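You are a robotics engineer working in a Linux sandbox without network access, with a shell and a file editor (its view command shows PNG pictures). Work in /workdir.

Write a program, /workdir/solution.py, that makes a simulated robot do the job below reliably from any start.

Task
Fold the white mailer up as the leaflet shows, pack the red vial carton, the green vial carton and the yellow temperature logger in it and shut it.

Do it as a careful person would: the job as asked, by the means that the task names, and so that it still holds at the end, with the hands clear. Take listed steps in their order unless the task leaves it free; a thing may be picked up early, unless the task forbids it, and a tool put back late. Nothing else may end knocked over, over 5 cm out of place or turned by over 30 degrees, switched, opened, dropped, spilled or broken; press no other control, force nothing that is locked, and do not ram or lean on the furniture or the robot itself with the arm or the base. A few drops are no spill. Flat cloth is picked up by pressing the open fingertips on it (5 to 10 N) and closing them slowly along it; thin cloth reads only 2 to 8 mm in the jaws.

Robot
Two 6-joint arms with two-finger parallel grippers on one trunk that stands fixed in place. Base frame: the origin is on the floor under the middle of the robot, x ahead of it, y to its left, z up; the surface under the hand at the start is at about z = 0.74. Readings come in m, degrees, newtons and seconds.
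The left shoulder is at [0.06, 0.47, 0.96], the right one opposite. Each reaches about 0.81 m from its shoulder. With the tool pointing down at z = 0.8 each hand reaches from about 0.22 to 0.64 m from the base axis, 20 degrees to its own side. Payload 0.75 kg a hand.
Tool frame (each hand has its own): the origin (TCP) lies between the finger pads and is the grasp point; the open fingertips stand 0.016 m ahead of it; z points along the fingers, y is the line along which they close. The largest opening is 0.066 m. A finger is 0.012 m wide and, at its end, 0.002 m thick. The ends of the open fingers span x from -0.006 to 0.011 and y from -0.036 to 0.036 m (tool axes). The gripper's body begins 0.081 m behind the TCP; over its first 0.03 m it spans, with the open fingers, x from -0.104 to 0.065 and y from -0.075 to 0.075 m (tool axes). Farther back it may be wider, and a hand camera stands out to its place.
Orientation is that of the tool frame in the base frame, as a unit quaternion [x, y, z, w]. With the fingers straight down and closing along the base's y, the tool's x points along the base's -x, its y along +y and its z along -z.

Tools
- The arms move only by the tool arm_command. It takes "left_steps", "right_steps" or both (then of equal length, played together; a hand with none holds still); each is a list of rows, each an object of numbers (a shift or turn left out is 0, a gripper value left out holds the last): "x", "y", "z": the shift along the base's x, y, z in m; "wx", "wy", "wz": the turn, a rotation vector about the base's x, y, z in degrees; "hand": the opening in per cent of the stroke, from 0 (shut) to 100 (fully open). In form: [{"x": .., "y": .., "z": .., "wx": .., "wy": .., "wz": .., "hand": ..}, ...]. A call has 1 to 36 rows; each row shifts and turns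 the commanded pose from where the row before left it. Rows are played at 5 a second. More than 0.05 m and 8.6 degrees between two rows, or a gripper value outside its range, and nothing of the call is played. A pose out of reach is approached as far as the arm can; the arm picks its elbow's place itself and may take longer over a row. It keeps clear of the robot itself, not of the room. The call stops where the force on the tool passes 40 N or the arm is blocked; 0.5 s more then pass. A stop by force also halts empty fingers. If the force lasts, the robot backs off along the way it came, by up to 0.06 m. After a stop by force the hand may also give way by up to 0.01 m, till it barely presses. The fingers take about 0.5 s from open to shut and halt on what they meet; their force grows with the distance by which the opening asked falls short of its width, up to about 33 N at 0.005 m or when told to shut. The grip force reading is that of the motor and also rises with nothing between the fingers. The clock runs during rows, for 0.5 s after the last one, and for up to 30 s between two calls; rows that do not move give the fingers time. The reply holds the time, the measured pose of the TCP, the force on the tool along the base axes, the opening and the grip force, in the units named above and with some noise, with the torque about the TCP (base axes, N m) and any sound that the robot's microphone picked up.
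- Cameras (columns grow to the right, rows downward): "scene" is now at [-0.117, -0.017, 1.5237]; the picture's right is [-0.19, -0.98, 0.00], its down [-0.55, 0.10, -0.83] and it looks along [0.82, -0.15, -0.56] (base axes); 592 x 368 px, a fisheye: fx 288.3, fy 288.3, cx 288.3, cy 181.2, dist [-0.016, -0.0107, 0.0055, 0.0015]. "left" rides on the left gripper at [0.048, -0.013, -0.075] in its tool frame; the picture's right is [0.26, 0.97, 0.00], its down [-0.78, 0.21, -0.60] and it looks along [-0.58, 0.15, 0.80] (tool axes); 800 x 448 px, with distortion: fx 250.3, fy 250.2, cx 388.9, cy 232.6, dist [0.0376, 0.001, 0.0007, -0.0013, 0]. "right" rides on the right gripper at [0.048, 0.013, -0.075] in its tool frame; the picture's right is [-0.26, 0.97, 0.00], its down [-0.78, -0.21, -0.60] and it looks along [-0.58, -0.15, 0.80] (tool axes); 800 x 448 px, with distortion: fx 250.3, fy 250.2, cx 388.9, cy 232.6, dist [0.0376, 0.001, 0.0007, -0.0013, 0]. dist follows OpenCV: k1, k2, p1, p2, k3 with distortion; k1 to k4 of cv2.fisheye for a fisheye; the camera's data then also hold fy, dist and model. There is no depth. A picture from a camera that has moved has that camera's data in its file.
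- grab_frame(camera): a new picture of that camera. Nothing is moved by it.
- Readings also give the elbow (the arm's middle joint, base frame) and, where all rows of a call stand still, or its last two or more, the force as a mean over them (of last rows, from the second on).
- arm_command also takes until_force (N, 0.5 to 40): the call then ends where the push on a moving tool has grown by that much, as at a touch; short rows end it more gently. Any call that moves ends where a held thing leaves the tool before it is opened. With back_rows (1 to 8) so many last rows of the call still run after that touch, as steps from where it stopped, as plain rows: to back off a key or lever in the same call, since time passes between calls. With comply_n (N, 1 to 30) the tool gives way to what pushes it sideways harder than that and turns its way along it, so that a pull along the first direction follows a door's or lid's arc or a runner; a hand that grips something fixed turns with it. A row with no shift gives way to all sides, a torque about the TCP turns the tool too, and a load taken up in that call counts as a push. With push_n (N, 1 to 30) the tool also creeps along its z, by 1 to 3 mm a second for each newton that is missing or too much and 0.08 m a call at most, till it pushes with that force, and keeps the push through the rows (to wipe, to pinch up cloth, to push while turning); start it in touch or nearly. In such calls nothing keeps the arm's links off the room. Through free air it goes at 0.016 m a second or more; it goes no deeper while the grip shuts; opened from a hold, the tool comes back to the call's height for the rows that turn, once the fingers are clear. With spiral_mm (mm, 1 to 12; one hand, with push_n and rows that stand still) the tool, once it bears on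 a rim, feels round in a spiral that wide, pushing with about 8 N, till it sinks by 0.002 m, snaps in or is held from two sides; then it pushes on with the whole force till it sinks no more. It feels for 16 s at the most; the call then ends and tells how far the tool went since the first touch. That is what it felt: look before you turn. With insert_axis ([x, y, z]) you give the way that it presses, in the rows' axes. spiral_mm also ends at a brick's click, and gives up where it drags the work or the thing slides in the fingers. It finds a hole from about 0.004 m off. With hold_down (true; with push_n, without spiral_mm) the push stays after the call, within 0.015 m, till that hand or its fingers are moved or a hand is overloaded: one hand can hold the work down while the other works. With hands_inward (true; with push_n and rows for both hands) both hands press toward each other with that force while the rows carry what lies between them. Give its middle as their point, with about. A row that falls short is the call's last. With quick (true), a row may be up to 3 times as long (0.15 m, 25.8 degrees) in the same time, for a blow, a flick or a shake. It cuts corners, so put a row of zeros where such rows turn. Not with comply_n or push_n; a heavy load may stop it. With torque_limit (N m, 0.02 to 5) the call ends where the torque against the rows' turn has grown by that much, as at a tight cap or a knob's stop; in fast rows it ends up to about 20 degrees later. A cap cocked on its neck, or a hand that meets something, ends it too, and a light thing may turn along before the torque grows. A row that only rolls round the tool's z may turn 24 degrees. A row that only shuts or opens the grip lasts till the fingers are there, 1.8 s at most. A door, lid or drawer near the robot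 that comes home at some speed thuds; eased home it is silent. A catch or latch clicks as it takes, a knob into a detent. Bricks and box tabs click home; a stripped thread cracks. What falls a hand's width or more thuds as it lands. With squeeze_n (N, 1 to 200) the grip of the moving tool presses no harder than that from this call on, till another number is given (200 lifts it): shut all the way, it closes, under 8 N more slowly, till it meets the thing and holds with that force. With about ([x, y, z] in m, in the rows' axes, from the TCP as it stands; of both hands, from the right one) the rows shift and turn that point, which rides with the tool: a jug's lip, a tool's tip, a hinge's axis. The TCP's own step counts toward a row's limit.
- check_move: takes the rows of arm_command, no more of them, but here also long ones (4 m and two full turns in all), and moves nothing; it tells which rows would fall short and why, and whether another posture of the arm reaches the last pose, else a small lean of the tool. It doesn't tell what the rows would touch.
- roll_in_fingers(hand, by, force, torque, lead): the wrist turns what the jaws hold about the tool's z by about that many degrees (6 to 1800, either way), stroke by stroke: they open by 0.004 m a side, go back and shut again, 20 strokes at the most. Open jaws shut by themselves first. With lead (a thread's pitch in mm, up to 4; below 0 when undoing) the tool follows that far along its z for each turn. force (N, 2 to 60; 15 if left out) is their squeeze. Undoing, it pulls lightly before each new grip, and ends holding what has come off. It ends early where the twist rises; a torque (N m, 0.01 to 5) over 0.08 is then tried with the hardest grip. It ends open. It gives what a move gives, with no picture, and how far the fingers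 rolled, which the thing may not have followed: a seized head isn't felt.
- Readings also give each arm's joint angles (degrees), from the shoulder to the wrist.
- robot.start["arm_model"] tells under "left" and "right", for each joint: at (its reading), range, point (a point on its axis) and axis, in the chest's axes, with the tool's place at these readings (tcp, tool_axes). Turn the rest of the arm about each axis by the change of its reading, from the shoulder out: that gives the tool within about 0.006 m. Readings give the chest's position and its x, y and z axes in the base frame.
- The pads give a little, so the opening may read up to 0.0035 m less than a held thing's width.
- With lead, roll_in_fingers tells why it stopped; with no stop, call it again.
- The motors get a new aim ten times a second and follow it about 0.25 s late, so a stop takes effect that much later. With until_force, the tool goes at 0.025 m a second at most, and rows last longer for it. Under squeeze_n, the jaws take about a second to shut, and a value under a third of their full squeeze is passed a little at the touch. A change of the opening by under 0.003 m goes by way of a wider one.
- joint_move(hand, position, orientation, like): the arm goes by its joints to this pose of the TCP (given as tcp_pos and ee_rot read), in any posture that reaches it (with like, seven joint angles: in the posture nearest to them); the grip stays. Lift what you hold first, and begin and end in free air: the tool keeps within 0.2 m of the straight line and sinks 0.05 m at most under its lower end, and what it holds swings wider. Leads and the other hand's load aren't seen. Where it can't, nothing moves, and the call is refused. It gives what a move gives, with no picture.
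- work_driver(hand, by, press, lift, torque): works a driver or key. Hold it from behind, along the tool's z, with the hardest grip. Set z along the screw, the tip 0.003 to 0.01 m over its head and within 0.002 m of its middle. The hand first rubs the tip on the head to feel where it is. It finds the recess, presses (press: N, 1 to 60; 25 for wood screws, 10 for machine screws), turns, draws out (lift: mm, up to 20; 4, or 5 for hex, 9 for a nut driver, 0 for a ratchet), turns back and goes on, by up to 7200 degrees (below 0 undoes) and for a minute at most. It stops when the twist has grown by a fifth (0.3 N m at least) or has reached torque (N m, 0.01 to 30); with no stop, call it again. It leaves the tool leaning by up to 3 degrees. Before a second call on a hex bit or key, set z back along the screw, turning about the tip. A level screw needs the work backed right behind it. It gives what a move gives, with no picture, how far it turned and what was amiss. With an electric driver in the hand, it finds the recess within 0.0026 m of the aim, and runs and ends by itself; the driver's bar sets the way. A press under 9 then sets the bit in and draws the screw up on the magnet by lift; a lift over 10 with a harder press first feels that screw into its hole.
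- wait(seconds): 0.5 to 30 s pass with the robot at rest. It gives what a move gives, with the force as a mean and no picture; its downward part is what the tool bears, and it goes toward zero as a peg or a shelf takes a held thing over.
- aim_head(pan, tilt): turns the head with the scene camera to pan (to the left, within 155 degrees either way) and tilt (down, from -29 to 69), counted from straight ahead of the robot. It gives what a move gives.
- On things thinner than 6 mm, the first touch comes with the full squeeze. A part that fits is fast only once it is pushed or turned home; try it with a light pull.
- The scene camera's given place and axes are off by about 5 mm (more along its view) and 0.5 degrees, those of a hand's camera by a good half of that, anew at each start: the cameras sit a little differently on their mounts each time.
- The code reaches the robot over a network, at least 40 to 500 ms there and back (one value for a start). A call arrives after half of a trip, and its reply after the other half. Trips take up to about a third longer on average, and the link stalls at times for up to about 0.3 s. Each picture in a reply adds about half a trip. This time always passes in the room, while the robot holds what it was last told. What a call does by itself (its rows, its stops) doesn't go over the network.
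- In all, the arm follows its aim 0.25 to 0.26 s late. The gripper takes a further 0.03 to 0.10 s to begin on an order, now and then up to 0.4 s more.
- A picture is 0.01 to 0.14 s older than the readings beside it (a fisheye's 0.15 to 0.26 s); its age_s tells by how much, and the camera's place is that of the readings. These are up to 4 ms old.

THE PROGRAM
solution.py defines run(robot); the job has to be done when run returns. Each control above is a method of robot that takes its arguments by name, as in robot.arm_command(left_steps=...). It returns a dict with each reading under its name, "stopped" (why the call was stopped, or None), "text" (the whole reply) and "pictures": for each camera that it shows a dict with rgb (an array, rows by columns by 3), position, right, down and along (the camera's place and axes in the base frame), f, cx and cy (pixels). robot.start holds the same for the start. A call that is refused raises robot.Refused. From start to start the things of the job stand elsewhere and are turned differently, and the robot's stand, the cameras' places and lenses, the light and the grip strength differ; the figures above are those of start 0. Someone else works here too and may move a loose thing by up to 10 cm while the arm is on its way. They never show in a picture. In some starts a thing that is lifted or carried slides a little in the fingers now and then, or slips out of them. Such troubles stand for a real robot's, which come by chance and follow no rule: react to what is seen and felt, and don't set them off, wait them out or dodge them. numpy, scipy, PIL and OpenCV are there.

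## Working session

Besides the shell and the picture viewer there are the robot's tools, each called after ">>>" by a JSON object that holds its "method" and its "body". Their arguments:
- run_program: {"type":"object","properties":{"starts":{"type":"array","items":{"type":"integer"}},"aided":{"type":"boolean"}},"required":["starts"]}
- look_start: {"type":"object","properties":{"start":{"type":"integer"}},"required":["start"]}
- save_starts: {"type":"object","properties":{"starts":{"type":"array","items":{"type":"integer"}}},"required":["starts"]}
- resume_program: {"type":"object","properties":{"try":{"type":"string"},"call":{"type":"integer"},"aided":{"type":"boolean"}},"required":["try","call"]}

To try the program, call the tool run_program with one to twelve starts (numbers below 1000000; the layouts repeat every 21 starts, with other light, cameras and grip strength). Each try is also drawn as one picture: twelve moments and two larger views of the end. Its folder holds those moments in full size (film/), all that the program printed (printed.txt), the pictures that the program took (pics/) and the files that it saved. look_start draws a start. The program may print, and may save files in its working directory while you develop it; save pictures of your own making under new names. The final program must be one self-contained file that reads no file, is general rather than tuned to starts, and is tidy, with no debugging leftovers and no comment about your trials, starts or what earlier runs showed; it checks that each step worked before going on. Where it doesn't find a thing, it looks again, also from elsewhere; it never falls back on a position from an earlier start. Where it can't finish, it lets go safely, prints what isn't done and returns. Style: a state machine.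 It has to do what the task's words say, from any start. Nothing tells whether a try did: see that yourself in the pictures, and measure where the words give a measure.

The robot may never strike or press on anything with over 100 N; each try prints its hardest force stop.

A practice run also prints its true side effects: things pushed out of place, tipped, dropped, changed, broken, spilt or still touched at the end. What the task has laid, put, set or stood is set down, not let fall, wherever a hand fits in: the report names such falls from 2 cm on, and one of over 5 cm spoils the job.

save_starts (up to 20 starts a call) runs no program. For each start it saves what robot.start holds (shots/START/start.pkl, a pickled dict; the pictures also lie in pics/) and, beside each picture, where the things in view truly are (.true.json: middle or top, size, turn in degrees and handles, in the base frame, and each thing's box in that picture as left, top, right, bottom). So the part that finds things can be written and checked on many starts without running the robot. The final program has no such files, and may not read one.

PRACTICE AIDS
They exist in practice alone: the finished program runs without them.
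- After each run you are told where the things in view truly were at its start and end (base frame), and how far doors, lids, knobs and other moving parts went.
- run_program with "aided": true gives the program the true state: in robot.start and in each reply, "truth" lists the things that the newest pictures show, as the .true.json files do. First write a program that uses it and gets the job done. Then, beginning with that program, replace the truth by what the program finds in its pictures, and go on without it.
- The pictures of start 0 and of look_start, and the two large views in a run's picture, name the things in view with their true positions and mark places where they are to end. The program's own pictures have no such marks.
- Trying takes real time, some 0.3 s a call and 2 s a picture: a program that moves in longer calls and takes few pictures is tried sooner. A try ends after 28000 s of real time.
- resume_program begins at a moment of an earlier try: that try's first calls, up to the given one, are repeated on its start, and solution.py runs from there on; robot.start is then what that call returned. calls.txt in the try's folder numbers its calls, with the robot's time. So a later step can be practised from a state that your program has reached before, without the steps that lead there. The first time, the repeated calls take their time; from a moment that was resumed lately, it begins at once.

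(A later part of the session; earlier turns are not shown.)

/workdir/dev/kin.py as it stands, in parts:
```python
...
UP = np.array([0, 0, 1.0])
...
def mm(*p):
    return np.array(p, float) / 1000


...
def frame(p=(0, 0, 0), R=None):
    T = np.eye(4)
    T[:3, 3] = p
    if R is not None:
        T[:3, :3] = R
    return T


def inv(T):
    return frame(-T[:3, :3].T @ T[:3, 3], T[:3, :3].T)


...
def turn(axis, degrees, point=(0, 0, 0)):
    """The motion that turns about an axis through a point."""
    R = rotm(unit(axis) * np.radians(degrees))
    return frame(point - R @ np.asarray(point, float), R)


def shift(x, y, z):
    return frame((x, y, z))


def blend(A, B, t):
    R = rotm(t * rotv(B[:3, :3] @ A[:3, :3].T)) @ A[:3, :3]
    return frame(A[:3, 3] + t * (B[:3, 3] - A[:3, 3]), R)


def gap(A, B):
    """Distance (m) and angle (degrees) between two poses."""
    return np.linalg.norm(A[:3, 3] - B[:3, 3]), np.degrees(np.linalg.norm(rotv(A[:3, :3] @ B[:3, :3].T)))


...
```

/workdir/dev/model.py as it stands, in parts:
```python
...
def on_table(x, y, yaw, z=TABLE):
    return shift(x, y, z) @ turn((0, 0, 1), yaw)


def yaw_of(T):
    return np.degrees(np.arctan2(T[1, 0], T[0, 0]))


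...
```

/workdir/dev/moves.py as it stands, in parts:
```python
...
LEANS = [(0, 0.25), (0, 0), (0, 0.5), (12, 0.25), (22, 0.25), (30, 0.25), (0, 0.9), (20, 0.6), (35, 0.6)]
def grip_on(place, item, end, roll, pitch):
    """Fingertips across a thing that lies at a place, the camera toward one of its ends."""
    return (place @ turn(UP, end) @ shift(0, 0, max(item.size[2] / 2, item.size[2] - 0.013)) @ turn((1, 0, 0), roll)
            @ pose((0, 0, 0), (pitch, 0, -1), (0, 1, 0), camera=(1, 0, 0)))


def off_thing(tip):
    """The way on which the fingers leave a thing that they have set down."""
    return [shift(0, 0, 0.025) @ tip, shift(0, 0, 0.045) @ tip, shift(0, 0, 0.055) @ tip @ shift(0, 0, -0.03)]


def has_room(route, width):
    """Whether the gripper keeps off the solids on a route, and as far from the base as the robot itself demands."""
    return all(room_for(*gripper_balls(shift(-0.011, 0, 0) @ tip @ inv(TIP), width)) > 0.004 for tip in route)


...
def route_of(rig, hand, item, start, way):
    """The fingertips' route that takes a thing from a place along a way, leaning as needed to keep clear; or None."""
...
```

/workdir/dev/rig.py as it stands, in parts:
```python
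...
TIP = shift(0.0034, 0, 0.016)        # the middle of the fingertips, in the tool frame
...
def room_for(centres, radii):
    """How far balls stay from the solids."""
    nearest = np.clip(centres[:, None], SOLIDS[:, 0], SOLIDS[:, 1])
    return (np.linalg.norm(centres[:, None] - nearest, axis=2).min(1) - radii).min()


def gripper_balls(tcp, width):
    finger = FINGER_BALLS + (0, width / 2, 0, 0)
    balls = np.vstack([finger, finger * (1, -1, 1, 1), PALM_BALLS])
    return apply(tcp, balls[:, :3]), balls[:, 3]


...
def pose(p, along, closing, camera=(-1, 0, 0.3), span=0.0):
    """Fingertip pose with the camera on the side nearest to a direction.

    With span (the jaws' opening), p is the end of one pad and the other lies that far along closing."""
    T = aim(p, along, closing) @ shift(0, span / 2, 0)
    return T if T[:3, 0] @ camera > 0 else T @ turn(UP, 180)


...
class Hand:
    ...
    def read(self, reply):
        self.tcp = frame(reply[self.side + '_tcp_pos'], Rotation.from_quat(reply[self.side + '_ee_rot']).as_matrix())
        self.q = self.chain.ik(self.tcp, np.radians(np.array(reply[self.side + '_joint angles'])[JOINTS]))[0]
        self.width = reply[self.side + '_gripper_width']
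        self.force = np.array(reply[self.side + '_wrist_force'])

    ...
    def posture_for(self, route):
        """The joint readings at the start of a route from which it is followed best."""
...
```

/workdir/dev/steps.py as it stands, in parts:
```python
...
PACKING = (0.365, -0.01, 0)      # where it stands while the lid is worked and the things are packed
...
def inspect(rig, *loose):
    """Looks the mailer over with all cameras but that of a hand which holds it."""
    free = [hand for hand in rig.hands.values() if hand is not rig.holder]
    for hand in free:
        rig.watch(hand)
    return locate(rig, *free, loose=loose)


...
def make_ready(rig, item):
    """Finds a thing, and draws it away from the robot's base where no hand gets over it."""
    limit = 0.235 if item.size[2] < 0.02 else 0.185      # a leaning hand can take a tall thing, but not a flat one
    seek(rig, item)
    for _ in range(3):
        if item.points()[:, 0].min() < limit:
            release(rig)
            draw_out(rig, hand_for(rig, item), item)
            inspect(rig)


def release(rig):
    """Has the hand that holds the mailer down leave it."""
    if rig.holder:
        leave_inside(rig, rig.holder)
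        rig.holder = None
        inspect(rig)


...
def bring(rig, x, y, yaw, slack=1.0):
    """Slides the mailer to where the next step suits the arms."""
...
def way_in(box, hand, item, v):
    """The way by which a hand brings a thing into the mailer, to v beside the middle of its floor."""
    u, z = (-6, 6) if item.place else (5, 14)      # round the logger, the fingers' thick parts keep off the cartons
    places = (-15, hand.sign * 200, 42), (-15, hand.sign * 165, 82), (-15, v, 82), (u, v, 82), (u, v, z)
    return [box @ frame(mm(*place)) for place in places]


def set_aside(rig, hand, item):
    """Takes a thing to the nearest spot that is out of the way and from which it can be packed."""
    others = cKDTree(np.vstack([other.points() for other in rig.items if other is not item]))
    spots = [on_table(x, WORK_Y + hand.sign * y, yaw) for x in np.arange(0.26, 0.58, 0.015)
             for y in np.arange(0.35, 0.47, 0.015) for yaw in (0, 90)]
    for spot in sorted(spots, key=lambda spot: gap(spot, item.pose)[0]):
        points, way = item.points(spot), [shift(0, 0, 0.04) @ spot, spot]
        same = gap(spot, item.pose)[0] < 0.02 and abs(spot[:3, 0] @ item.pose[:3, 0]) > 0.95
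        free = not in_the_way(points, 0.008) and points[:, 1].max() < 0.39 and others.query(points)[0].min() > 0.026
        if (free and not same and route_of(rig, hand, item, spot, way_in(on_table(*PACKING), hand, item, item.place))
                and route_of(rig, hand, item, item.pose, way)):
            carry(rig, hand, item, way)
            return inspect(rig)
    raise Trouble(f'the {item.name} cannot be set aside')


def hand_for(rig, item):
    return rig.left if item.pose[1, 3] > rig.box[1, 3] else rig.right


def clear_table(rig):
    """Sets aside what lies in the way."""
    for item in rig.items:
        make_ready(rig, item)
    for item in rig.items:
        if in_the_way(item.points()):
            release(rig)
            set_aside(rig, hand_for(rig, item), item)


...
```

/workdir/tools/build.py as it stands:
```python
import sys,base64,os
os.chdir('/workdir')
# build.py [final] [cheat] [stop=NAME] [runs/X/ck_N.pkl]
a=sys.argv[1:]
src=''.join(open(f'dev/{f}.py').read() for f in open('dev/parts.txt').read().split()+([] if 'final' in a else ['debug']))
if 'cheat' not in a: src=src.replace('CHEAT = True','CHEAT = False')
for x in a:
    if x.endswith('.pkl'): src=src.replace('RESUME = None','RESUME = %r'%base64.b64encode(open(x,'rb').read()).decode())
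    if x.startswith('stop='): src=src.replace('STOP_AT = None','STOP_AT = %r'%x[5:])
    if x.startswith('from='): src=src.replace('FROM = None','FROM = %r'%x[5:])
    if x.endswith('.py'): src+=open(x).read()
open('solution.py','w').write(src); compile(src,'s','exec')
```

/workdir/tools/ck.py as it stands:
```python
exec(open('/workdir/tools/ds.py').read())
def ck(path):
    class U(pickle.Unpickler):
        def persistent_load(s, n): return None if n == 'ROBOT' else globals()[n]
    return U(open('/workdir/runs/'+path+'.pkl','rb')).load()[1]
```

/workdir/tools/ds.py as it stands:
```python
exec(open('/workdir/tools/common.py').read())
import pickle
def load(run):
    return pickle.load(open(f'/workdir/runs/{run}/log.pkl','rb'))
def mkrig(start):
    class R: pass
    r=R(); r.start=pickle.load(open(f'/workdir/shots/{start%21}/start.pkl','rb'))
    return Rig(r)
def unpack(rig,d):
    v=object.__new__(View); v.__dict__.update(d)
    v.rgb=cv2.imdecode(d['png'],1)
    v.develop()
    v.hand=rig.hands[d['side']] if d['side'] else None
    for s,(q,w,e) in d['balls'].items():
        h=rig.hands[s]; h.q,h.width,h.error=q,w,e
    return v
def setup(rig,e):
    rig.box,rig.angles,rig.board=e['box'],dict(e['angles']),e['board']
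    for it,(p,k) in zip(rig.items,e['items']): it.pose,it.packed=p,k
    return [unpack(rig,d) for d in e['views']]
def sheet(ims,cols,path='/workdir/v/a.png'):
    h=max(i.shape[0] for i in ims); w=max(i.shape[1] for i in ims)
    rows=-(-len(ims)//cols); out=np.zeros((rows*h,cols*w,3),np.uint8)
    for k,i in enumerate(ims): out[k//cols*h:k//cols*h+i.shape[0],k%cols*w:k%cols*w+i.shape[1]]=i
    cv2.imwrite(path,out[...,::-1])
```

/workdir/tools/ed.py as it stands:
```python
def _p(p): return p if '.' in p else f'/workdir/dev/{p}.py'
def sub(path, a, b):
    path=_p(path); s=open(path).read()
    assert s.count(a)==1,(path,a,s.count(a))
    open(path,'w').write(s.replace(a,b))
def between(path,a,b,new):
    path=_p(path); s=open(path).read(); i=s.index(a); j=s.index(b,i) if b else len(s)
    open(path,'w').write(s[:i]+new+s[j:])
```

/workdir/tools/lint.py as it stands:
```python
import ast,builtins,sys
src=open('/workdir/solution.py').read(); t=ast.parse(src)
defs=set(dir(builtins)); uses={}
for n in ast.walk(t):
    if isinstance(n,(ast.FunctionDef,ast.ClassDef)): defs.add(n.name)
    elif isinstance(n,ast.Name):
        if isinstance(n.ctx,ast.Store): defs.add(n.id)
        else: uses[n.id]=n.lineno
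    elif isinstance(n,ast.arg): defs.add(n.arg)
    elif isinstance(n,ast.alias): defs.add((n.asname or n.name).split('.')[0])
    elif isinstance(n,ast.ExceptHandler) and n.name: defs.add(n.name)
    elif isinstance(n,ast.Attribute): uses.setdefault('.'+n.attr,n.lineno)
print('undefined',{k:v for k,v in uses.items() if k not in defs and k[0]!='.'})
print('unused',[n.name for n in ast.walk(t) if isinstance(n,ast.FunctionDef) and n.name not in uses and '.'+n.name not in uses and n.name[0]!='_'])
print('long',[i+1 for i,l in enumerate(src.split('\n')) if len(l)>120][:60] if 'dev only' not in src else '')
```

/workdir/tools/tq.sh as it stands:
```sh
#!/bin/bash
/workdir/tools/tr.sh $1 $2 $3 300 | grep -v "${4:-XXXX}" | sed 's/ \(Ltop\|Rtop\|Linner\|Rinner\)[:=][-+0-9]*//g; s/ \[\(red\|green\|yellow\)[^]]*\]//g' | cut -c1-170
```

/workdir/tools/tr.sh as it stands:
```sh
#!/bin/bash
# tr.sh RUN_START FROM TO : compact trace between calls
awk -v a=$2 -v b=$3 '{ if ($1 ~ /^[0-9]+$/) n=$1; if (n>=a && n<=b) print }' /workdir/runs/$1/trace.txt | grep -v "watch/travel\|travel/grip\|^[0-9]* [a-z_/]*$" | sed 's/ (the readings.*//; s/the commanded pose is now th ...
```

```bash
cd /workdir; tools/tq.sh 124_start127 690 770 "watch" | head -70
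```

```text
691 release/leave_inside R -8,-7,7 off 2,-2,-0 F -1,-3,-2 w22.1
692 leave_inside/let_go L 18,253,207 off 3,0,1 F -4,-0,2 w66.1 R -9,-7,7 off 1,-2,0 F -2,-3,-4 w22.1
693 leave_inside/let_go R -10,-33,117 off -0,-3,-8 F -0,0,-5 w22.1 lid=-46
  #52 q0.91 box 359,-4,4 moved 0,-1,-0  ERR 1,-1,0.1
  #53 q0.91 box 359,-4,4 moved -0,0,0  ERR 1,-1,0.1
704 approach/travel L -117,304,104 off -130,51,-101 F -2,1,-2 w52.3
705 approach/travel L -68,321,85 off 49,17,-19 F -6,6,2 w52.3
  #54 item red v sure=True moved 2 ERR 1,-1,0
707 take_along/descend L -62,326,39 off -0,-1,-1 F 1,-1,5 w52.3
708 descend/settle L -62,327,39 off -0,1,-2 F 5,-6,-7 w52.3
709 descend/settle L -62,327,41 off 1,0,1 F 0,-2,-7 w52.3
710 take_along/descend L -61,330,29 off 1,-0,0 F 1,-1,6 w52.3
711 take_along/descend L -61,331,23 off 1,-0,-1 F 2,-3,6 w52.3
712 take_along/descend L -61,332,18 off 1,-1,-1 F 1,-2,6 w52.3
713 take_along/grip L -61,333,17 off 1,1,-2 F -2,1,4 w30.8
714 carry/take_along L -77,334,59 off 1,-1,0 F 7,-5,-5 w30.8
715 take_along/descend L -77,334,43 off 1,-0,2 F 1,-1,5 w30.8
716 descend/settle L -79,334,40 off -1,-1,-1 F 3,-0,5 w30.8
717 descend/settle L -79,336,40 off -1,1,-1 F -8,3,1 w30.8
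718 take_along/descend L -77,335,30 off 1,1,1 F 2,-2,6 w30.8
719 take_along/descend L -77,335,25 off 1,0,1 F 3,-2,5 w30.8
720 take_along/descend L -77,335,20 off 1,0,1 F 3,-2,5 w30.8
721 set_free/grip L -78,336,19 off 0,1,-0 F -0,0,5 w37.1
722 take_along/set_free L -75,334,46 off 2,-0,2 F 0,1,-8 w37.1
723 take_along/set_free L -70,336,104 off 1,2,1 F -1,0,-7 w37.1
  #55 q0.92 box 359,-4,4 moved 0,0,-0  ERR 1,-1,0.0
!! the left hand cannot reach the red vial carton
== red carton @729 t1050
730 back_off/resume L 14,254,207 off -1,1,-1 F 0,-0,-3 w65.7
731 back_off/resume L 14,254,208 off -1,1,-1 F -0,0,-2 w65.7
  #56 q0.92 box 359,-4,4 moved 0,-0,0 lid=-45 tuck=55 Louter=89 Lwing=91 Router=89 Rwing=91 ERR 1,-1,0.2
  #57 q0.92 box 359,-4,4 moved 0,0,-0  ERR 1,-1,0.1
739 approach/travel L 13,253,275 off -2,0,67 F 0,-0,-7 w51.7
740 approach/travel L -61,333,88 off -74,79,-187 F 1,0,5 w51.7
  #58 item red v sure=False moved 48 ERR -2,3,-1
742 approach/travel L -80,293,85 off -19,-40,-3 F -8,5,2 w51.7
  #59 item red v sure=True moved 4 ERR -1,0,0
744 take_along/descend L -91,283,41 off -1,-1,1 F 3,-1,5 w51.7
745 descend/settle L -90,286,39 off 0,1,-2 F 2,-1,4 w51.7
746 descend/settle L -92,285,41 off -2,1,0 F -1,1,-8 w51.7
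747 take_along/descend L -94,284,29 off -0,-1,0 F 3,-2,5 w51.7
748 take_along/descend L -94,284,24 off 0,-1,0 F 2,-1,5 w51.7
749 take_along/descend L -96,284,19 off -0,-1,0 F 1,-0,5 w51.7
750 take_along/grip L -97,283,18 off -1,-2,-1 F -1,1,4 w30.8
751 carry/take_along L -64,332,60 off -1,-1,1 F 7,-7,-6 w30.8
752 take_along/descend L -64,332,41 off -1,-1,-0 F 2,-1,4 w30.8
753 descend/settle L -63,334,40 off -0,1,-1 F -6,5,1 w30.8
754 descend/settle L -62,333,43 off 1,-1,2 F -1,1,-10 w30.8
755 take_along/descend L -61,333,31 off 2,0,2 F 0,-2,5 w30.8
756 take_along/descend L -61,334,25 off 2,0,1 F 1,-2,5 w30.8
757 take_along/descend L -62,334,20 off 2,1,1 F 2,-2,5 w30.8
758 set_free/grip L -62,334,19 off 1,1,0 F -0,-1,4 w37.1
759 take_along/set_free L -62,333,46 off 1,-0,2 F -1,1,-8 w37.1
760 take_along/set_free L -64,327,104 off -0,1,1 F 0,0,-7 w37.1
  #60 q0.91 box 359,-4,4 moved 0,-0,0  ERR 1,-1,0.2
!! the left hand cannot reach the red vial carton
== red carton @766 t1094
768 back_off/resume R -20,-289,202 off -0,-0,-0 F -0,1,-2 w65.6
  #61 q0.92 box 359,-4,4 moved -0,0,-0 lid=-45 tuck=58 Louter=89 Lwing=91 Router=90 Rwing=91 ERR 1,-1,0.1
  #62 q0.91 box 359,-4,4 moved 0,0,0  ERR 1,-1,0.2
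```

```bash
cd /workdir; python3 tools/build.py >/dev/null; cat > /tmp/a.py <<'E'
exec(open('/workdir/tools/ck.py').read())
rig=ck('124_start127/ck_766')
item=rig.items[0]; hand=rig.left
print(item.name, item.pose[:3,3], yaw_of(item.pose), rig.box[:3,3], yaw_of(rig.box), item.place)
for box in (rig.box, on_table(*PACKING)):
  way=way_in(box,hand,item,item.place)
  for end,swing in product((0,180),(0,180)):
    grasp=grip_on(item.pose,item,end,0,0.25)
    places=[grip_on(p,item,0,0,0.25) for p in way]
    lifted = shift(0, 0, (way[0] - item.pose)[2, 3]) @ grasp
    middle = blend(lifted, places[0], 0.5)
    route = [grasp @ shift(0, 0, -0.07), grasp, lifted, turn(UP, swing, middle[:3, 3]) @ middle, *places]
    rooms=[round(1000*room_for(*gripper_balls(shift(-0.011, 0, 0) @ tip @ inv(TIP), 0.052))) for tip in route]
    try: hand.posture_for(route+off_thing(route[-1])); ok=True
    except Trouble: ok=False
    print(end,swing,round(gap(lifted, places[0])[1]),rooms,ok)
E
python3 /tmp/a.py; awk '/^def gripper_balls/,/^class Hand/' dev/rig.py; grep -n "DECK\|SOLIDS" dev/*.py | head
```

```text
red vial carton [0.28 0.33 0.74] -90.0 [ 0.36 -0.    0.74] 3.7181931254717595 -40
0 0 94 [-8, -42, -34, 2, 0, 13, 24, 32, 24] False
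0 180 94 [-8, -42, -34, 78, 0, 13, 24, 32, 24] True
180 0 86 [14, 13, 13, 7, 0, 13, 24, 32, 24] True
180 180 86 [14, 13, 13, 50, 0, 13, 24, 32, 24] False
0 0 90 [-8, -42, -34, 14, 18, 26, 26, 34, 27] False
0 180 90 [-8, -42, -34, 88, 18, 26, 26, 34, 27] True
180 0 90 [14, 13, 13, 14, 18, 26, 26, 34, 27] True
180 180 90 [14, 13, 13, 55, 18, 26, 26, 34, 27] False
def gripper_balls(tcp, width):
    finger = FINGER_BALLS + (0, width / 2, 0, 0)
    balls = np.vstack([finger, finger * (1, -1, 1, 1), PALM_BALLS])
    return apply(tcp, balls[:, :3]), balls[:, 3]


def aim(p, along, closing):
    """Fingertip pose: at p, the fingers pointing along a direction and closing along (about) another."""
    z = unit(along)
    y = unit(np.asarray(closing, float) - z * np.dot(closing, z))
    return frame(p, np.array([cross(y, z), y, z]).T)


def pose(p, along, closing, camera=(-1, 0, 0.3), span=0.0):
    """Fingertip pose with the camera on the side nearest to a direction.

    With span (the jaws' opening), p is the end of one pad and the other lies that far along closing."""
    T = aim(p, along, closing) @ shift(0, span / 2, 0)
    return T if T[:3, 0] @ camera > 0 else T @ turn(UP, 180)


def percent(width):
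    return float(np.clip(100 * width / STROKE, 0, 100))


class Hand:
dev/rig.py:18:DECK = np.array([(-0.3, -0.6, 0.78), (0.165, 0.6, 0.92)])      # the robot's own base, as a box
dev/rig.py:20:SOLIDS = np.array([DECK, [(0.26, 0.435, 0.5), (1, 1, 0.905)], [(-1, -1, 0), (1, -0.61, 2)]])
dev/rig.py:25:    nearest = np.clip(centres[:, None], SOLIDS[:, 0], SOLIDS[:, 1])
dev/track.py:83:        under_deck = (eye[0] < DECK[1, 0]) & (eye[0] + ray[:, 0] * (0.9 - eye[2]) / (ray[:, 2] + 1e-9) < 0.15)
dev/track.py:299:    return np.minimum(x_at(TABLE + 0.022), x_at(DECK[1, 2])) < DECK[1, 0]
```

```bash
cd /workdir; cat > /tmp/a.py <<'E'
exec(open('/workdir/tools/ck.py').read())
rig=ck('124_start127/ck_766')
for u0 in (-15,5):
 for hand,item in ((rig.left,rig.items[0]),(rig.left,rig.items[1]),(rig.right,rig.items[2])):
  print(u0,item.name)
  for x in (0.341,0.353,0.365,0.377,0.389):
    row=[]
    for yaw in (-8,-4,0,4,8):
      box=on_table(x,-0.01,yaw)
      way=way_in(box,hand,item,item.place)
      way[0]=box@frame(mm(u0,hand.sign*200,42))
      route=[grip_on(p,item,0,0,0.25) for p in way]
      rooms=[round(1000*room_for(*gripper_balls(shift(-0.011, 0, 0) @ tip @ inv(TIP), 0.052))) for tip in route]
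      try: hand.posture_for(route+off_thing(route[-1])); ok=''
      except Trouble: ok='X'
      row.append(f'{rooms[0]:3d}/{min(rooms[1:]):3d}{ok:1s}')
    print('  ',x,' '.join(row))
E
python3 /tmp/a.py; sed -n 10,34p dev/rig.py
```

```text
-15 red vial carton
   0.341  23/ -1    8/  1   -6/  3  -20/ -1  -32/ -6 
   0.353  35/ 11   20/ 13    6/ 15   -8/  7  -20/  0 
   0.365  47/ 23   32/ 24   18/ 26    4/ 17   -8/  8 
   0.377  59/ 33   44/ 35   30/ 37   16/ 27    4/ 18 
   0.389  71/ 44   56/ 46   42/ 48   28/ 38   16/ 28 
-15 green vial carton
   0.341  23/ 10    8/  6   -6/  3  -20/ -1  -32/ -6 
   0.353  35/ 22   20/ 18    6/ 15   -8/  7  -20/  0 
   0.365  47/ 32   32/ 29   18/ 26    4/ 17   -8/  8 
   0.377  59/ 43   44/ 40   30/ 37   16/ 27    4/ 18 
   0.389  71/ 55   56/ 51   42/ 48   28/ 38   16/ 28 
-15 yellow temperature logger
   0.341 -32/-15  -20/ -8   -6/  1    8/  1   23/  2 
   0.353 -20/ -7   -8/  1    6/ 11   20/ 11   35/ 12 
   0.365  -8/  3    4/ 12   18/ 22   32/ 23   47/ 23 
   0.377   4/ 13   16/ 23   30/ 34   44/ 34   59/ 35 
   0.389  16/ 24   28/ 34   42/ 45   56/ 45   71/ 46 
5 red vial carton
   0.341  43/ -1   28/  1   14/  3    0/ -1  -13/ -6 
   0.353  55/ 11   40/ 13   26/ 15   12/  7   -1/  0 
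   0.365  67/ 23   52/ 24   38/ 26   24/ 17   11/  8 
   0.377  79/ 33   64/ 35   50/ 37   36/ 27   23/ 18 
   0.389  91/ 44   76/ 46   62/ 48   48/ 38   35/ 28 
5 green vial carton
   0.341  43/ 10   28/  6   14/  3    0/ -1  -13/ -6 
   0.353  55/ 22   40/ 18   26/ 15   12/  7   -1/  0 
   0.365  67/ 32   52/ 29   38/ 26   24/ 17   11/  8 
   0.377  79/ 43   64/ 40   50/ 37   36/ 27   23/ 18 
   0.389  91/ 55   76/ 51   62/ 48   48/ 38   35/ 28 
5 yellow temperature logger
   0.341 -13/-15    0/ -8   14/  1   28/  1   43/  2 
   0.353  -1/ -7   12/  1   26/ 11   40/ 11   55/ 12 
   0.365  11/  3   24/ 12   38/ 22   52/ 23   67/ 23 
   0.377  23/ 13   36/ 23   50/ 34   64/ 34   79/ 35 
   0.389  35/ 24   48/ 34   62/ 45   76/ 45   91/ 46 
STIFFNESS = np.array([130.0, 170, 230, 15, 45, 12])      # of the joints, N m/rad
# Errors of one arm: joint offsets, the camera's turn on its mount, the shift of the hand, sag of two joints.
ERROR_SIGMA = np.r_[np.radians([1, 1.5, 1.5, 2, 2, 2]), np.radians([0.3] * 3), [0.0015] * 3, np.radians([1.5] * 2)]


FINGER_BALLS = np.array([(3, 1, 11, 6), (2, 5, -5, 11), (1, 9, -22, 16), (-1, 13, -45, 22), (-2, 14, -66, 26)]) / 1000
PALM_BALLS = np.array([(-8, y, -94, 30) for y in (-56, -28, 0, 28, 56)] + [(48, 0, -90, 36), (-80, 0, -120, 42)]
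                      + [(0, 0, z, 42) for z in (-130, -170, -210)]) / 1000
DECK = np.array([(-0.3, -0.6, 0.78), (0.165, 0.6, 0.92)])      # the robot's own base, as a box
# Boxes that the arms keep out of: the base, the bench on the left and the wall on the right.
SOLIDS = np.array([DECK, [(0.26, 0.435, 0.5), (1, 1, 0.905)], [(-1, -1, 0), (1, -0.61, 2)]])


def room_for(centres, radii):
    """How far balls stay from the solids."""
    nearest = np.clip(centres[:, None], SOLIDS[:, 0], SOLIDS[:, 1])
    return (np.linalg.norm(centres[:, None] - nearest, axis=2).min(1) - radii).min()


def gripper_balls(tcp, width):
    finger = FINGER_BALLS + (0, width / 2, 0, 0)
    balls = np.vstack([finger, finger * (1, -1, 1, 1), PALM_BALLS])
    return apply(tcp, balls[:, :3]), balls[:, 3]
```

```bash
cd /workdir; cat > /tmp/e.py <<'E'
exec(open('/workdir/tools/ed.py').read())
sub('steps',"places = (-15, hand.sign * 200, 42),","places = (10, hand.sign * 200, 42),")
sub('steps','''def set_aside(rig, hand, item):
    """Takes a thing to the nearest spot that is out of the way and from which it can be packed."""
''','''def room_to_pack(rig):
    """Whether the mailer stands so that the hands keep clear of the robot's base on their ways into it."""
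    return all(has_room([grip_on(place, item, 0, *LEANS[0]) for place in way_in(rig.box, hand, item, item.place)], 0.056)
               for hand, item in product(rig.hands.values(), rig.items))


def set_aside(rig, hand, item, box):
    """Takes a thing to the nearest spot that is out of the way and from which it can be packed into such a mailer."""
''')
sub('steps',"""        if (free and not same and route_of(rig, hand, item, spot, way_in(on_table(*PACKING), hand, item, item.place))
""","""        if (free and not same and route_of(rig, hand, item, spot, way_in(box, hand, item, item.place))
""")
sub('steps',"set_aside(rig, hand_for(rig, item), item)","set_aside(rig, hand_for(rig, item), item, on_table(*PACKING))")
sub('steps',"            set_aside(rig, hand, item)\n","            set_aside(rig, hand, item, rig.box)\n")
sub('steps',"""    release(rig)
    bring(rig, *PACKING, 2)
    scene = inspect(rig)
""","""    release(rig)
    bring(rig, *PACKING, 2 if room_to_pack(rig) else 0)
    scene = inspect(rig)
""")
E
python3 /tmp/e.py; python3 tools/build.py; python3 tools/lint.py; cat > /tmp/a.py <<'E'
exec(open('/workdir/tools/ck.py').read())
rig=ck('124_start127/ck_766')
for x in (0.341,0.353,0.359,0.365,0.377):
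    r=[]
    for yaw in (-8,-6,-4,-2,0,2,4,6,8):
        rig.box=on_table(x,-0.01,yaw); r.append(int(room_to_pack(rig)))
    print(x,r)
E
python3 /tmp/a.py; tools/tq.sh 124_start127 575 655 "watch\|travel" | head -90
```

```text
undefined {}
unused ['persistent_id', 'reducer_override', 'persistent_load']
long 
0.341 [0, 0, 0, 0, 0, 0, 0, 0, 0]
0.353 [0, 0, 0, 1, 1, 1, 0, 0, 0]
0.359 [0, 0, 1, 1, 1, 1, 1, 0, 0]
0.365 [0, 1, 1, 1, 1, 1, 1, 1, 0]
0.377 [1, 1, 1, 1, 1, 1, 1, 1, 1]
  #42 q0.88 box 363,-9,0 moved -2,1,0  ERR 2,0,0.4
== right wing @579 t827
583 hold/lower L -11,7,10 off -1,2,-3 F 2,-1,4 w21.9
584 lower/settle L -13,7,9 off -3,2,-4 F -4,8,3 w21.9
585 hold/touch_down L -12,6,6 off -2,1,-3 F -6,11,5 w21.9
586 hold/touch_down L -11,5,6 off -1,-0,0 F -7,11,8 w22.0
587 hold/touch_down L -10,4,6 off -0,-1,3 F -2,6,10 w21.9 [white 363,-12,1,-90,0]
588 hold/bear_down L -11,4,7 off -1,-1,2 F -2,2,-2 w21.9
589 hold/bear_down L -12,5,7 off -2,0,2 F 0,-3,9 w21.9
  #43 q0.95 box 365,-12,-0 moved 1,-3,-0  ERR 2,-1,0.1
598 crease_lid/lead_tuck R 148,-59,142 off -2,-1,-6 F -14,-6,4 w29.6
599 lead_tuck/settle R 152,-57,152 off 2,1,4 F -8,-4,-1 w29.6
600 pinch/grip lid=-45
601 crease_lid/lead_tuck L -13,9,6 off -2,1,1 F 1,-3,10 w21.9 R 114,-58,140 off 3,0,2 F 4,1,6 w1.7 Rwing=-6 lid=-46 tuck=124
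602 crease_lid/lead_tuck R 131,-58,155 off 1,-0,-0 F -9,-1,5 w1.7 back=89 Rwing=-1 lid=-49 tuck=59
603 lead_tuck/grip R 131,-58,155 off 1,-0,-0 F 1,0,-0 w29.8
604 crease_lid/lead_tuck R 126,-106,164 off -0,-0,-6 F 11,5,-6 w29.8
  #44 q0.95 box 364,-12,-1 moved -1,-0,-1 tuck=53 lid=-48 ERR 2,-2,0.1
611 fold_wing/wrap R 104,-123,86 off -3,-1,-7 F -1,-1,-7 w0.0
612 fold_wing/wrap L -7,14,7 off 4,6,2 F 3,1,12 w21.9 R 103,-64,100 off 5,-6,-4 F -8,-5,6 w0.0 [white 370,-2,1,-83,0] back=91 Rwing=54 lid=-45
613 fold_wing/wrap L -12,12,6 off -2,4,1 F 0,-2,13 w21.7 R 84,-162,109 off -3,-2,-7 F 10,3,-8 w55.9 [white 365,-4,1,-86,0] Rwing=49
  #45 q0.95 box 367,-6,4 moved 3,6,5 Rwing=51 lid=-34 ERR 1,-2,-0.0
!! the right wing panel stands at 51 degrees
== right wing @617 t894
618 back_off/resume L -14,7,6 off -0,0,0 F -4,7,3 w21.7
619 back_off/resume R -25,-295,202 off -0,-0,-0 F -1,0,-3 w66.0
621 back_off/bear_down L -14,6,6 off -0,-0,0 F 6,-9,9 w21.8
622 recover/back_off L -15,9,7 off -1,2,-2 F 7,-11,-5 w21.8
623 back_off/grip L -15,10,7 off -1,3,-2 F 7,-11,-4 w35.8 [white 358,-3,1,-87,0] front=88
624 recover/back_off L -13,24,72 off -0,1,-7 F 8,-12,-5 w35.8 lid=-37
625 recover/back_off L -13,24,101 off 0,2,-9 F -0,1,-6 w35.8
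  #46 q0.92 box 359,-4,4 moved -7,3,-0 lid=-36 tuck=56 Louter=88 Lwing=2 Router=90 Rwing=51 ERR 1,-1,0.4
636 hold/lower L -12,5,10 off -2,0,-3 F 1,-1,4 w21.9
637 lower/settle L -9,7,10 off 1,2,-3 F 4,-6,-5 w21.9
638 hold/touch_down L -9,6,7 off 1,1,-2 F -2,3,4 w21.9
639 hold/touch_down L -8,6,6 off 2,1,0 F -5,8,6 w21.9
640 hold/touch_down L -8,5,6 off 2,-0,3 F -7,11,10 w21.9
641 hold/bear_down L -8,5,7 off 2,-0,2 F 4,-7,-3 w21.9
642 hold/bear_down L -8,6,7 off 2,1,2 F 2,-5,10 w22.2
  #47 q0.94 box 360,-5,3 moved 1,-1,-0  ERR 1,-2,0.0
647 fold_wing/wrap R 98,-123,95 off -1,-1,-9 F -1,-0,-6 w0.0
648 fold_wing/wrap R 85,-54,113 off -3,4,1 F -10,2,5 w5.2 Rwing=172
649 fold_wing/wrap R 73,-161,118 off -2,-1,-4 F 11,4,-8 w56.0 Rwing=92
  #48 q0.95 box 360,-5,3 moved -1,0,-0 Rwing=93 lid=-40 ERR 2,-2,0.1
== left wing @653 t948
654 release/leave_inside L -9,8,6 off 1,2,-1 F 7,-13,-2 w22.2
```

```bash
cd /workdir; awk '/^def wrap_key/,/^def lead_tuck/' dev/moves.py; sed -n '/^def bend_lid_back/,/^def wrap_key/p' dev/moves.py | tail -16;  tools/tq.sh 124_start117 620 650 "watch\|travel" | head -60
```

```text
def wrap_key(panel, s, u, along, v, inner, outer, force=0):
    """A key for jaws that reach along a panel from its side, their pads so far inside and outside of it."""
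    f = np.sign(u)
    tip = panel @ pose(mm(u, s * v, 1.5 + (inner + outer) / 2), (-f * along, -s, 0), UP, camera=(-f, 0, 0))
    return tip, (inner - outer) / 1000, -s * force * panel[:3, 1]


# distance from the crease of the wall, then v, inner pad, outer pad and push
EAR = [(110, 190, -52, -52), (50, 160, -52, -52), (28, 112, -52, -52), (28, 124, -20, -20), (28, 126, 12, -12),
       (28, 111, 34, -12), (28, 88, 40, -10, 3), (28, 74, 38, -8, 6), (28, 67, 29, -6, 6), (28, 68, 14, -5, 2),
       (28, 70, 0, 0), (28, 70, 0, 0), (28, 73, 26, 0), (25, 80, 40, 2), (25, 82, 43, 4), (25, 100, 40, 0),
       (90, 160, 37, -10)]
# v, inner pad, outer pad and push
WING = [(180, -30, -30), (150, -20, -20), (122, -14, -14), (119, 24, -14), (111, 35, -16), (98, 43, -16),
        (80, 44, -16, 3), (66, 40, -14, 6), (57, 30, -10, 6), (56, 14, -6, 2), (58, 0, 0), (58, 0, 0), (62, 26, 0),
        (72, 44, -2), (78, 50, -2), (100, 50, -4), (160, 45, -12)]


def wrap(rig, hand, keys):
    """Comes in, folds the flap over and leaves."""
    rig.travel(hand, [key[0] for key in keys], 0)
    rig.stroke(hand, keys[1:3], speed=0.08)
    rig.stroke(hand, keys[3:12])
    rig.stroke(hand, keys[12:], speed=0.07)


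def fold_ear(rig, wall, hand):
    panel = rig.box @ folded(wall, {wall: np.clip(rig.angles[wall], 87, 93)})
    wrap(rig, hand, [wrap_key(panel, hand.sign, FACING[wall] * (54 + h), 0.49, *key) for h, *key in EAR])
    rig.angles.update({wall: 90, f'{hand.side} {wall} ear': 91})


def fold_wing(rig, hand):
    lid = rig.box @ folded('lid', {'back': 90, 'lid': rig.angles['lid']})
    wrap(rig, hand, [wrap_key(lid, hand.sign, 176, 0.32, *key) for key in WING])
    rig.angles[hand.side + ' wing'] = 91


def lead_tuck(rig, hand, u, far, rest):

    arc, back = [grip(lid) for lid in np.linspace(rig.angles['lid'], -100, 21)], shift(0, 0, -0.085)
    rig.travel(hand, [arc[0] @ back] + arc + [grip(-50) @ back], 0.04)
    rig.move({hand: arc[0]}, speed=0.06, settle=1)
    pinch(rig, hand, 'wing')
    rig.move({hand: arc[1:]}, speed=0.05)
    rig.move({hand: [grip(lid) for lid in range(-95, -49, 5)]}, speed=0.06)
    rig.grip({hand: 0.04})
    rig.move({hand: grip(-50) @ back})
    rig.angles.update({'back': 89, 'lid': -45, hand.side + ' wing': 8})


# ---------------------------------------------------------------- ears and wings
# One finger stays outside the parent panel while the other goes round the crease and lays the flap flat on it.

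def wrap_key(panel, s, u, along, v, inner, outer, force=0):
620 hold/bear_down L -12,4,6 off -2,-1,1 F -2,-0,12 w22.4
621 hold/bear_down L -12,4,6 off -2,-1,1 F -4,0,16 w22.4
  #44 q0.93 box 363,-14,-1 moved -0,-2,-0  ERR 4,-2,0.2 lid:-4
626 crease_lid/lead_tuck R 148,-59,144 off -1,-1,-5 F -16,-7,4 w29.8
627 lead_tuck/settle R 150,-57,148 off 1,1,-1 F -16,-6,5 w29.8
628 pinch/grip R 150,-57,148 off 1,1,-0 F -4,-2,4 w1.8 lid=-47
629 crease_lid/lead_tuck L -12,6,6 off -2,-1,1 F -1,-3,17 w22.4 R 109,-56,140 off -2,2,1 F 2,3,6 w1.8 lid=-45 Rwing=-2 tuck=122
630 crease_lid/lead_tuck R 127,-57,155 off -2,1,-1 F -10,-1,4 w1.8 back=89 lid=-47 tuck=58
631 lead_tuck/grip L -12,6,6 off -2,-1,1 F -1,-1,18 w22.4 R 129,-60,153 off -0,-2,-3 F -10,-3,4 w30.0
632 crease_lid/lead_tuck R 127,-107,162 off 1,-1,-8 F 12,5,-7 w30.0
  #45 q0.93 box 362,-14,-1 moved -1,-0,-0 tuck=51 lid=-49 ERR 3,-2,0.2
639 fold_wing/wrap R 106,-124,84 off -2,-2,-8 F -2,-1,-6 w0.0
640 fold_wing/wrap L -12,7,6 off -2,-0,1 F 0,-2,19 w22.3 R 97,-59,99 off -1,-1,-4 F -13,-4,6 w0.0 back=86 lid=-25 Rwing=13
641 fold_wing/wrap L -13,6,6 off -3,-1,1 F 0,-2,20 w22.4 R 87,-161,110 off -1,-1,-6 F 11,3,-10 w56.2 [white 358,-12,1,-93,0]
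  #46 q0.94 box 361,-14,-3 moved -1,-0,-1 Rwing=11 lid=-26 ERR 3,-2,0.4 back:+5 lid:-7
!! the right wing panel stands at 11 degrees
== right wing @645 t1040
646 back_off/resume L -12,6,6 off -0,-0,0 F -6,8,4 w22.4
647 back_off/resume R 14,-289,202 off -0,0,0 F 1,0,-0 w66.0
649 back_off/bear_down L -11,6,6 off 0,0,0 F -3,1,11 w22.5
650 recover/back_off L -12,7,6 off -1,1,-2 F 1,-1,-2 w22.2 R 14,-289,202 off -0,-0,0 F -1,1,-2 w66.0
```

```bash
cd /workdir; for s in 117 118 119 120 121 122 123 124 125 126 127 128; do echo "-- $s"; awk '/^== right wing/{f=1} /^== red carton/{f=0} f' runs/124_start$s/trace.txt | grep "fold_wing/wrap\|lead_tuck/grip\|  #.*\(tuck\|wing\)" | sed 's/ \(Ltop\|Rtop\|Linner\|Rinner\)[:=][-+0-9]*//g; s/ \[\(red\|green\|yellow\|white\)[^]]*\]//g; s/ L -[0-9]*,[-0-9]*,[0-9] off [-0-9,]* F [-0-9,]* w[0-9.]*//; s/fold_wing\/wrap//' | head -7 | cut -c1-150; done
```

```text
-- 117
631 lead_tuck/grip R 129,-60,153 off -0,-2,-3 F -10,-3,4 w30.0
  #45 q0.93 box 362,-14,-1 moved -1,-0,-0 tuck=51 lid=-49 ERR 3,-2,0.2
639  R 106,-124,84 off -2,-2,-8 F -2,-1,-6 w0.0
640  R 97,-59,99 off -1,-1,-4 F -13,-4,6 w0.0 back=86 lid=-25 Rwing=13
641  R 87,-161,110 off -1,-1,-6 F 11,3,-10 w56.2
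  #46 q0.94 box 361,-14,-3 moved -1,-0,-1 Rwing=11 lid=-26 ERR 3,-2,0.4 back:+5 lid:-7
  #47 q0.86 box 359,-11,-1 moved -2,3,1 lid=-28 tuck=57 Louter=87 Lwing=-3 Router=90 Rwing=10 ERR 3,-1,0.4 Lwing:-6
-- 118
624 lead_tuck/grip R 127,-59,153 off -1,-1,-4 F -12,-4,2 w30.2
  #44 q0.94 box 363,-8,-1 moved -0,0,-0 tuck=56 lid=-49 ERR 4,3,0.7
632  R 107,-122,85 off -1,-0,-8 F 1,-1,-6 w0.0
633  R 96,-54,103 off -3,4,-0 F -11,1,5 w6.3 Rwing=172 lid=-45
634  R 86,-160,110 off -2,-0,-6 F 12,3,-8 w55.3 Rwing=90
  #45 q0.95 box 364,-7,1 moved 2,2,1 Rwing=93 lid=-50 ERR 4,3,0.9
664  L 107,123,81 off -2,1,-9 F -3,2,-6 w0.0
-- 119
610 lead_tuck/grip R 128,-59,152 off -1,-1,-4 F -10,-4,3 w29.5
  #43 q0.94 box 361,-10,-1 moved -1,2,-0 tuck=58 lid=-50 ERR 6,0,0.5 lid:-5
618  R 107,-123,84 off -2,-1,-8 F -3,-2,-6 w0.1
619  R 98,-57,100 off -1,1,-2 F -7,-1,2 w4.3 Rwing=172 lid=-46
620  R 88,-161,110 off -1,-1,-5 F 11,3,-8 w55.8 Rwing=90
  #44 q0.95 box 361,-9,0 moved 0,2,1 Rwing=99 lid=-50 ERR 5,-1,0.4 
  #45 q0.93 box 362,-7,1 moved 1,1,0  ERR 6,1,0.6 Rwing:+9
-- 120
635 lead_tuck/grip R 128,-59,150 off -2,-1,-5 F -9,-4,4 w29.6
  #47 q0.94 box 361,-6,-0 moved -1,1,-0 tuck=52 lid=-49 ERR 5,-2,0.1 
643  R 106,-122,85 off -2,-0,-7 F -4,-1,-5 w0.0
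644  R 95,-55,101 off -4,3,-2 F -12,-0,5 w5.5 lid=-48 Rwing=172
645  R 87,-160,111 off -2,-0,-5 F 12,3,-8 w55.7 Rwing=91
  #48 q0.95 box 361,-5,1 moved 0,1,1 Rwing=94 lid=-47 ERR 5,-2,0.3 
676  L 105,122,87 off -2,-0,-7 F -1,1,-6 w0.0 R -10,-6,7 off -1,0,2 F 5,8,10 w22.3
-- 121
644 lead_tuck/grip R 124,-57,152 off -3,1,-5 F -0,-0,0 w30.0
  #47 q0.94 box 364,-9,-2 moved -1,2,-0 tuck=55 lid=-47 ERR 1,-2,-0.5
652  R 105,-123,87 off -2,-1,-8 F -1,-1,-7 w0.0
653  R 94,-54,106 off -3,4,1 F -5,3,4 w5.1 Rwing=172
654  R 86,-160,110 off -1,-0,-7 F 10,3,-7 w55.0 Rwing=90
  #48 q0.96 box 364,-8,-1 moved 1,1,1 Rwing=90 lid=-46 ERR -0,-2,-0.3
684  L 104,123,87 off -2,1,-9 F -2,1,-5 w0.1
-- 122
624 lead_tuck/grip R 127,-59,153 off -0,-1,-4 F -11,-3,4 w29.9
  #45 q0.95 box 365,-10,-1 moved -1,1,-0 tuck=53 lid=-48 ERR 1,-2,0.1 
632  R 105,-122,86 off -2,-0,-8 F -1,-2,-6 w0.2
633  R 98,-57,102 off -0,1,-2 F -2,0,3 w4.4 Rwing=172
634  R 86,-159,109 off -1,1,-7 F 12,4,-8 w55.5 Rwing=91
  #46 q0.94 box 368,-8,1 moved 2,2,2 Rwing=105 lid=-47 ERR 1,-2,-0.2 
  #47 q0.91 box 368,-7,2 moved 0,1,0  ERR 1,-1,0.3 Rwing:+13
-- 123
659 lead_tuck/grip R 127,-59,153 off -1,-1,-4 F -9,-2,3 w29.8
  #49 q0.94 box 366,-11,-1 moved -0,-0,-0 tuck=50 lid=-49 ERR -3,0,-0.2 
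667  R 107,-121,85 off -1,1,-8 F -1,-1,-6 w0.2
668  R 98,-55,103 off 0,3,-0 F -8,1,4 w4.9 Rwing=172
669  R 85,-160,110 off -2,-0,-6 F 10,4,-8 w55.7 Rwing=92
  #50 q0.94 box 370,-9,1 moved 4,2,2 Rwing=104 lid=-49 ERR -2,-0,-0.2 
  #51 q0.91 box 369,-9,2 moved -0,1,0  ERR -2,1,0.1 Rwing:+12
-- 124
623 lead_tuck/grip
  #45 q0.94 box 362,-11,-2 moved -0,-0,-0 tuck=53 lid=-48 ERR 1,-1,0.2
631  R 106,-122,87 off -2,0,-7 F -3,-1,-5 w0.0
632  R 95,-54,105 off -3,4,0 F -9,3,6 w5.3 Rwing=172
633  R 87,-162,112 off 0,-2,-5 F 11,3,-8 w54.8 Rwing=90
  #46 q0.95 box 362,-11,-1 moved -0,-0,0 Rwing=93 lid=-47 ERR 1,-1,0.5
665  L 103,122,85 off -3,0,-10 F -2,2,-6 w0.3
-- 125
641 lead_tuck/grip R 129,-58,154 off -0,-0,-2 F 0,1,2 w29.8
  #45 q0.95 box 364,-10,-2 moved -1,1,-0 tuck=54 lid=-49 ERR -2,0,-0.0 
649  R 105,-122,85 off -3,0,-8 F -2,-1,-6 w0.0
650  R 96,-54,104 off -3,4,1 F -10,1,7 w5.2 Rwing=172
651  R 87,-161,109 off -1,-1,-6 F 11,2,-9 w54.9 Rwing=90
  #46 q0.94 box 364,-10,-1 moved 0,0,0 Rwing=100 lid=-48 ERR -2,0,0.2 
  #47 q0.90 box 364,-9,-1 moved 1,1,0  ERR -1,1,0.4 Rwing:+10
-- 126
609 lead_tuck/grip R 126,-59,155 off 0,-1,-3 F -9,-3,4 w29.9
  #43 q0.95 box 362,-9,-1 moved -1,2,-0 tuck=51 lid=-48 ERR 1,-6,-0.4
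617  R 104,-123,86 off -3,-1,-7 F -1,-2,-6 w0.2
618  R 96,-57,101 off -2,1,-3 F -1,2,4 w4.7 Rwing=172
619  R 86,-161,112 off -1,-1,-4 F 11,3,-7 w55.7 Rwing=93
  #44 q0.95 box 362,-8,-0 moved 1,1,1 Rwing=101 lid=-47 ERR 0,-7,-0.7
  #45 q0.92 box 363,-7,-0 moved 1,1,-0  ERR 1,-5,-0.9 Rwing:+8
-- 127
603 lead_tuck/grip R 131,-58,155 off 1,-0,-0 F 1,0,-0 w29.8
  #44 q0.95 box 364,-12,-1 moved -1,-0,-1 tuck=53 lid=-48 ERR 2,-2,0.1
611  R 104,-123,86 off -3,-1,-7 F -1,-1,-7 w0.0
612  R 103,-64,100 off 5,-6,-4 F -8,-5,6 w0.0 back=91 Rwing=54 lid=-45
613  R 84,-162,109 off -3,-2,-7 F 10,3,-8 w55.9 Rwing=49
  #45 q0.95 box 367,-6,4 moved 3,6,5 Rwing=51 lid=-34 ERR 1,-2,-0.0
  #46 q0.92 box 359,-4,4 moved -7,3,-0 lid=-36 tuck=56 Louter=88 Lwing=2 Router=90 Rwing=51 ERR 1,-1,0.4
-- 128
617 lead_tuck/grip R 127,-58,153 off -1,0,-3 F -0,1,0 w30.2
  #45 q0.91 box 360,-7,-1 moved -1,1,-0 tuck=58 lid=-50 ERR 7,-2,-0.6
625  R 106,-123,84 off -2,-1,-7 F -1,-1,-6 w0.1
626  R 97,-55,102 off -2,3,0 F -11,0,6 w5.2 Rwing=172 lid=-49
627  R 87,-161,110 off -2,-1,-5 F 11,3,-8 w55.7 Rwing=90
  #46 q0.92 box 360,-6,-0 moved -0,1,0 Rwing=90 lid=-48 ERR 7,-2,-0.6
657  L 105,123,85 off -2,1,-9 F -0,1,-6 w0.0
```

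```bash
cd /workdir
python3 tools/build.py; timeout 200 python3 tools/dry.py 1,7 2>&1 | tail -8
```

```text
1 20s 693 r>0.27,0.33,-90 g>0.53,0.31,180 y>0.28,-0.40,-90
7 21s 711 DRAWy>0.28,-0.33 r>0.26,0.31,180 g>0.53,0.31,0 y>0.28,-0.40,-90
('item', 'back wall', 'bring/slide', 'l') -6 @7
('item', 'back wall', 'slide/touch_down', 'l') -4 @7
```

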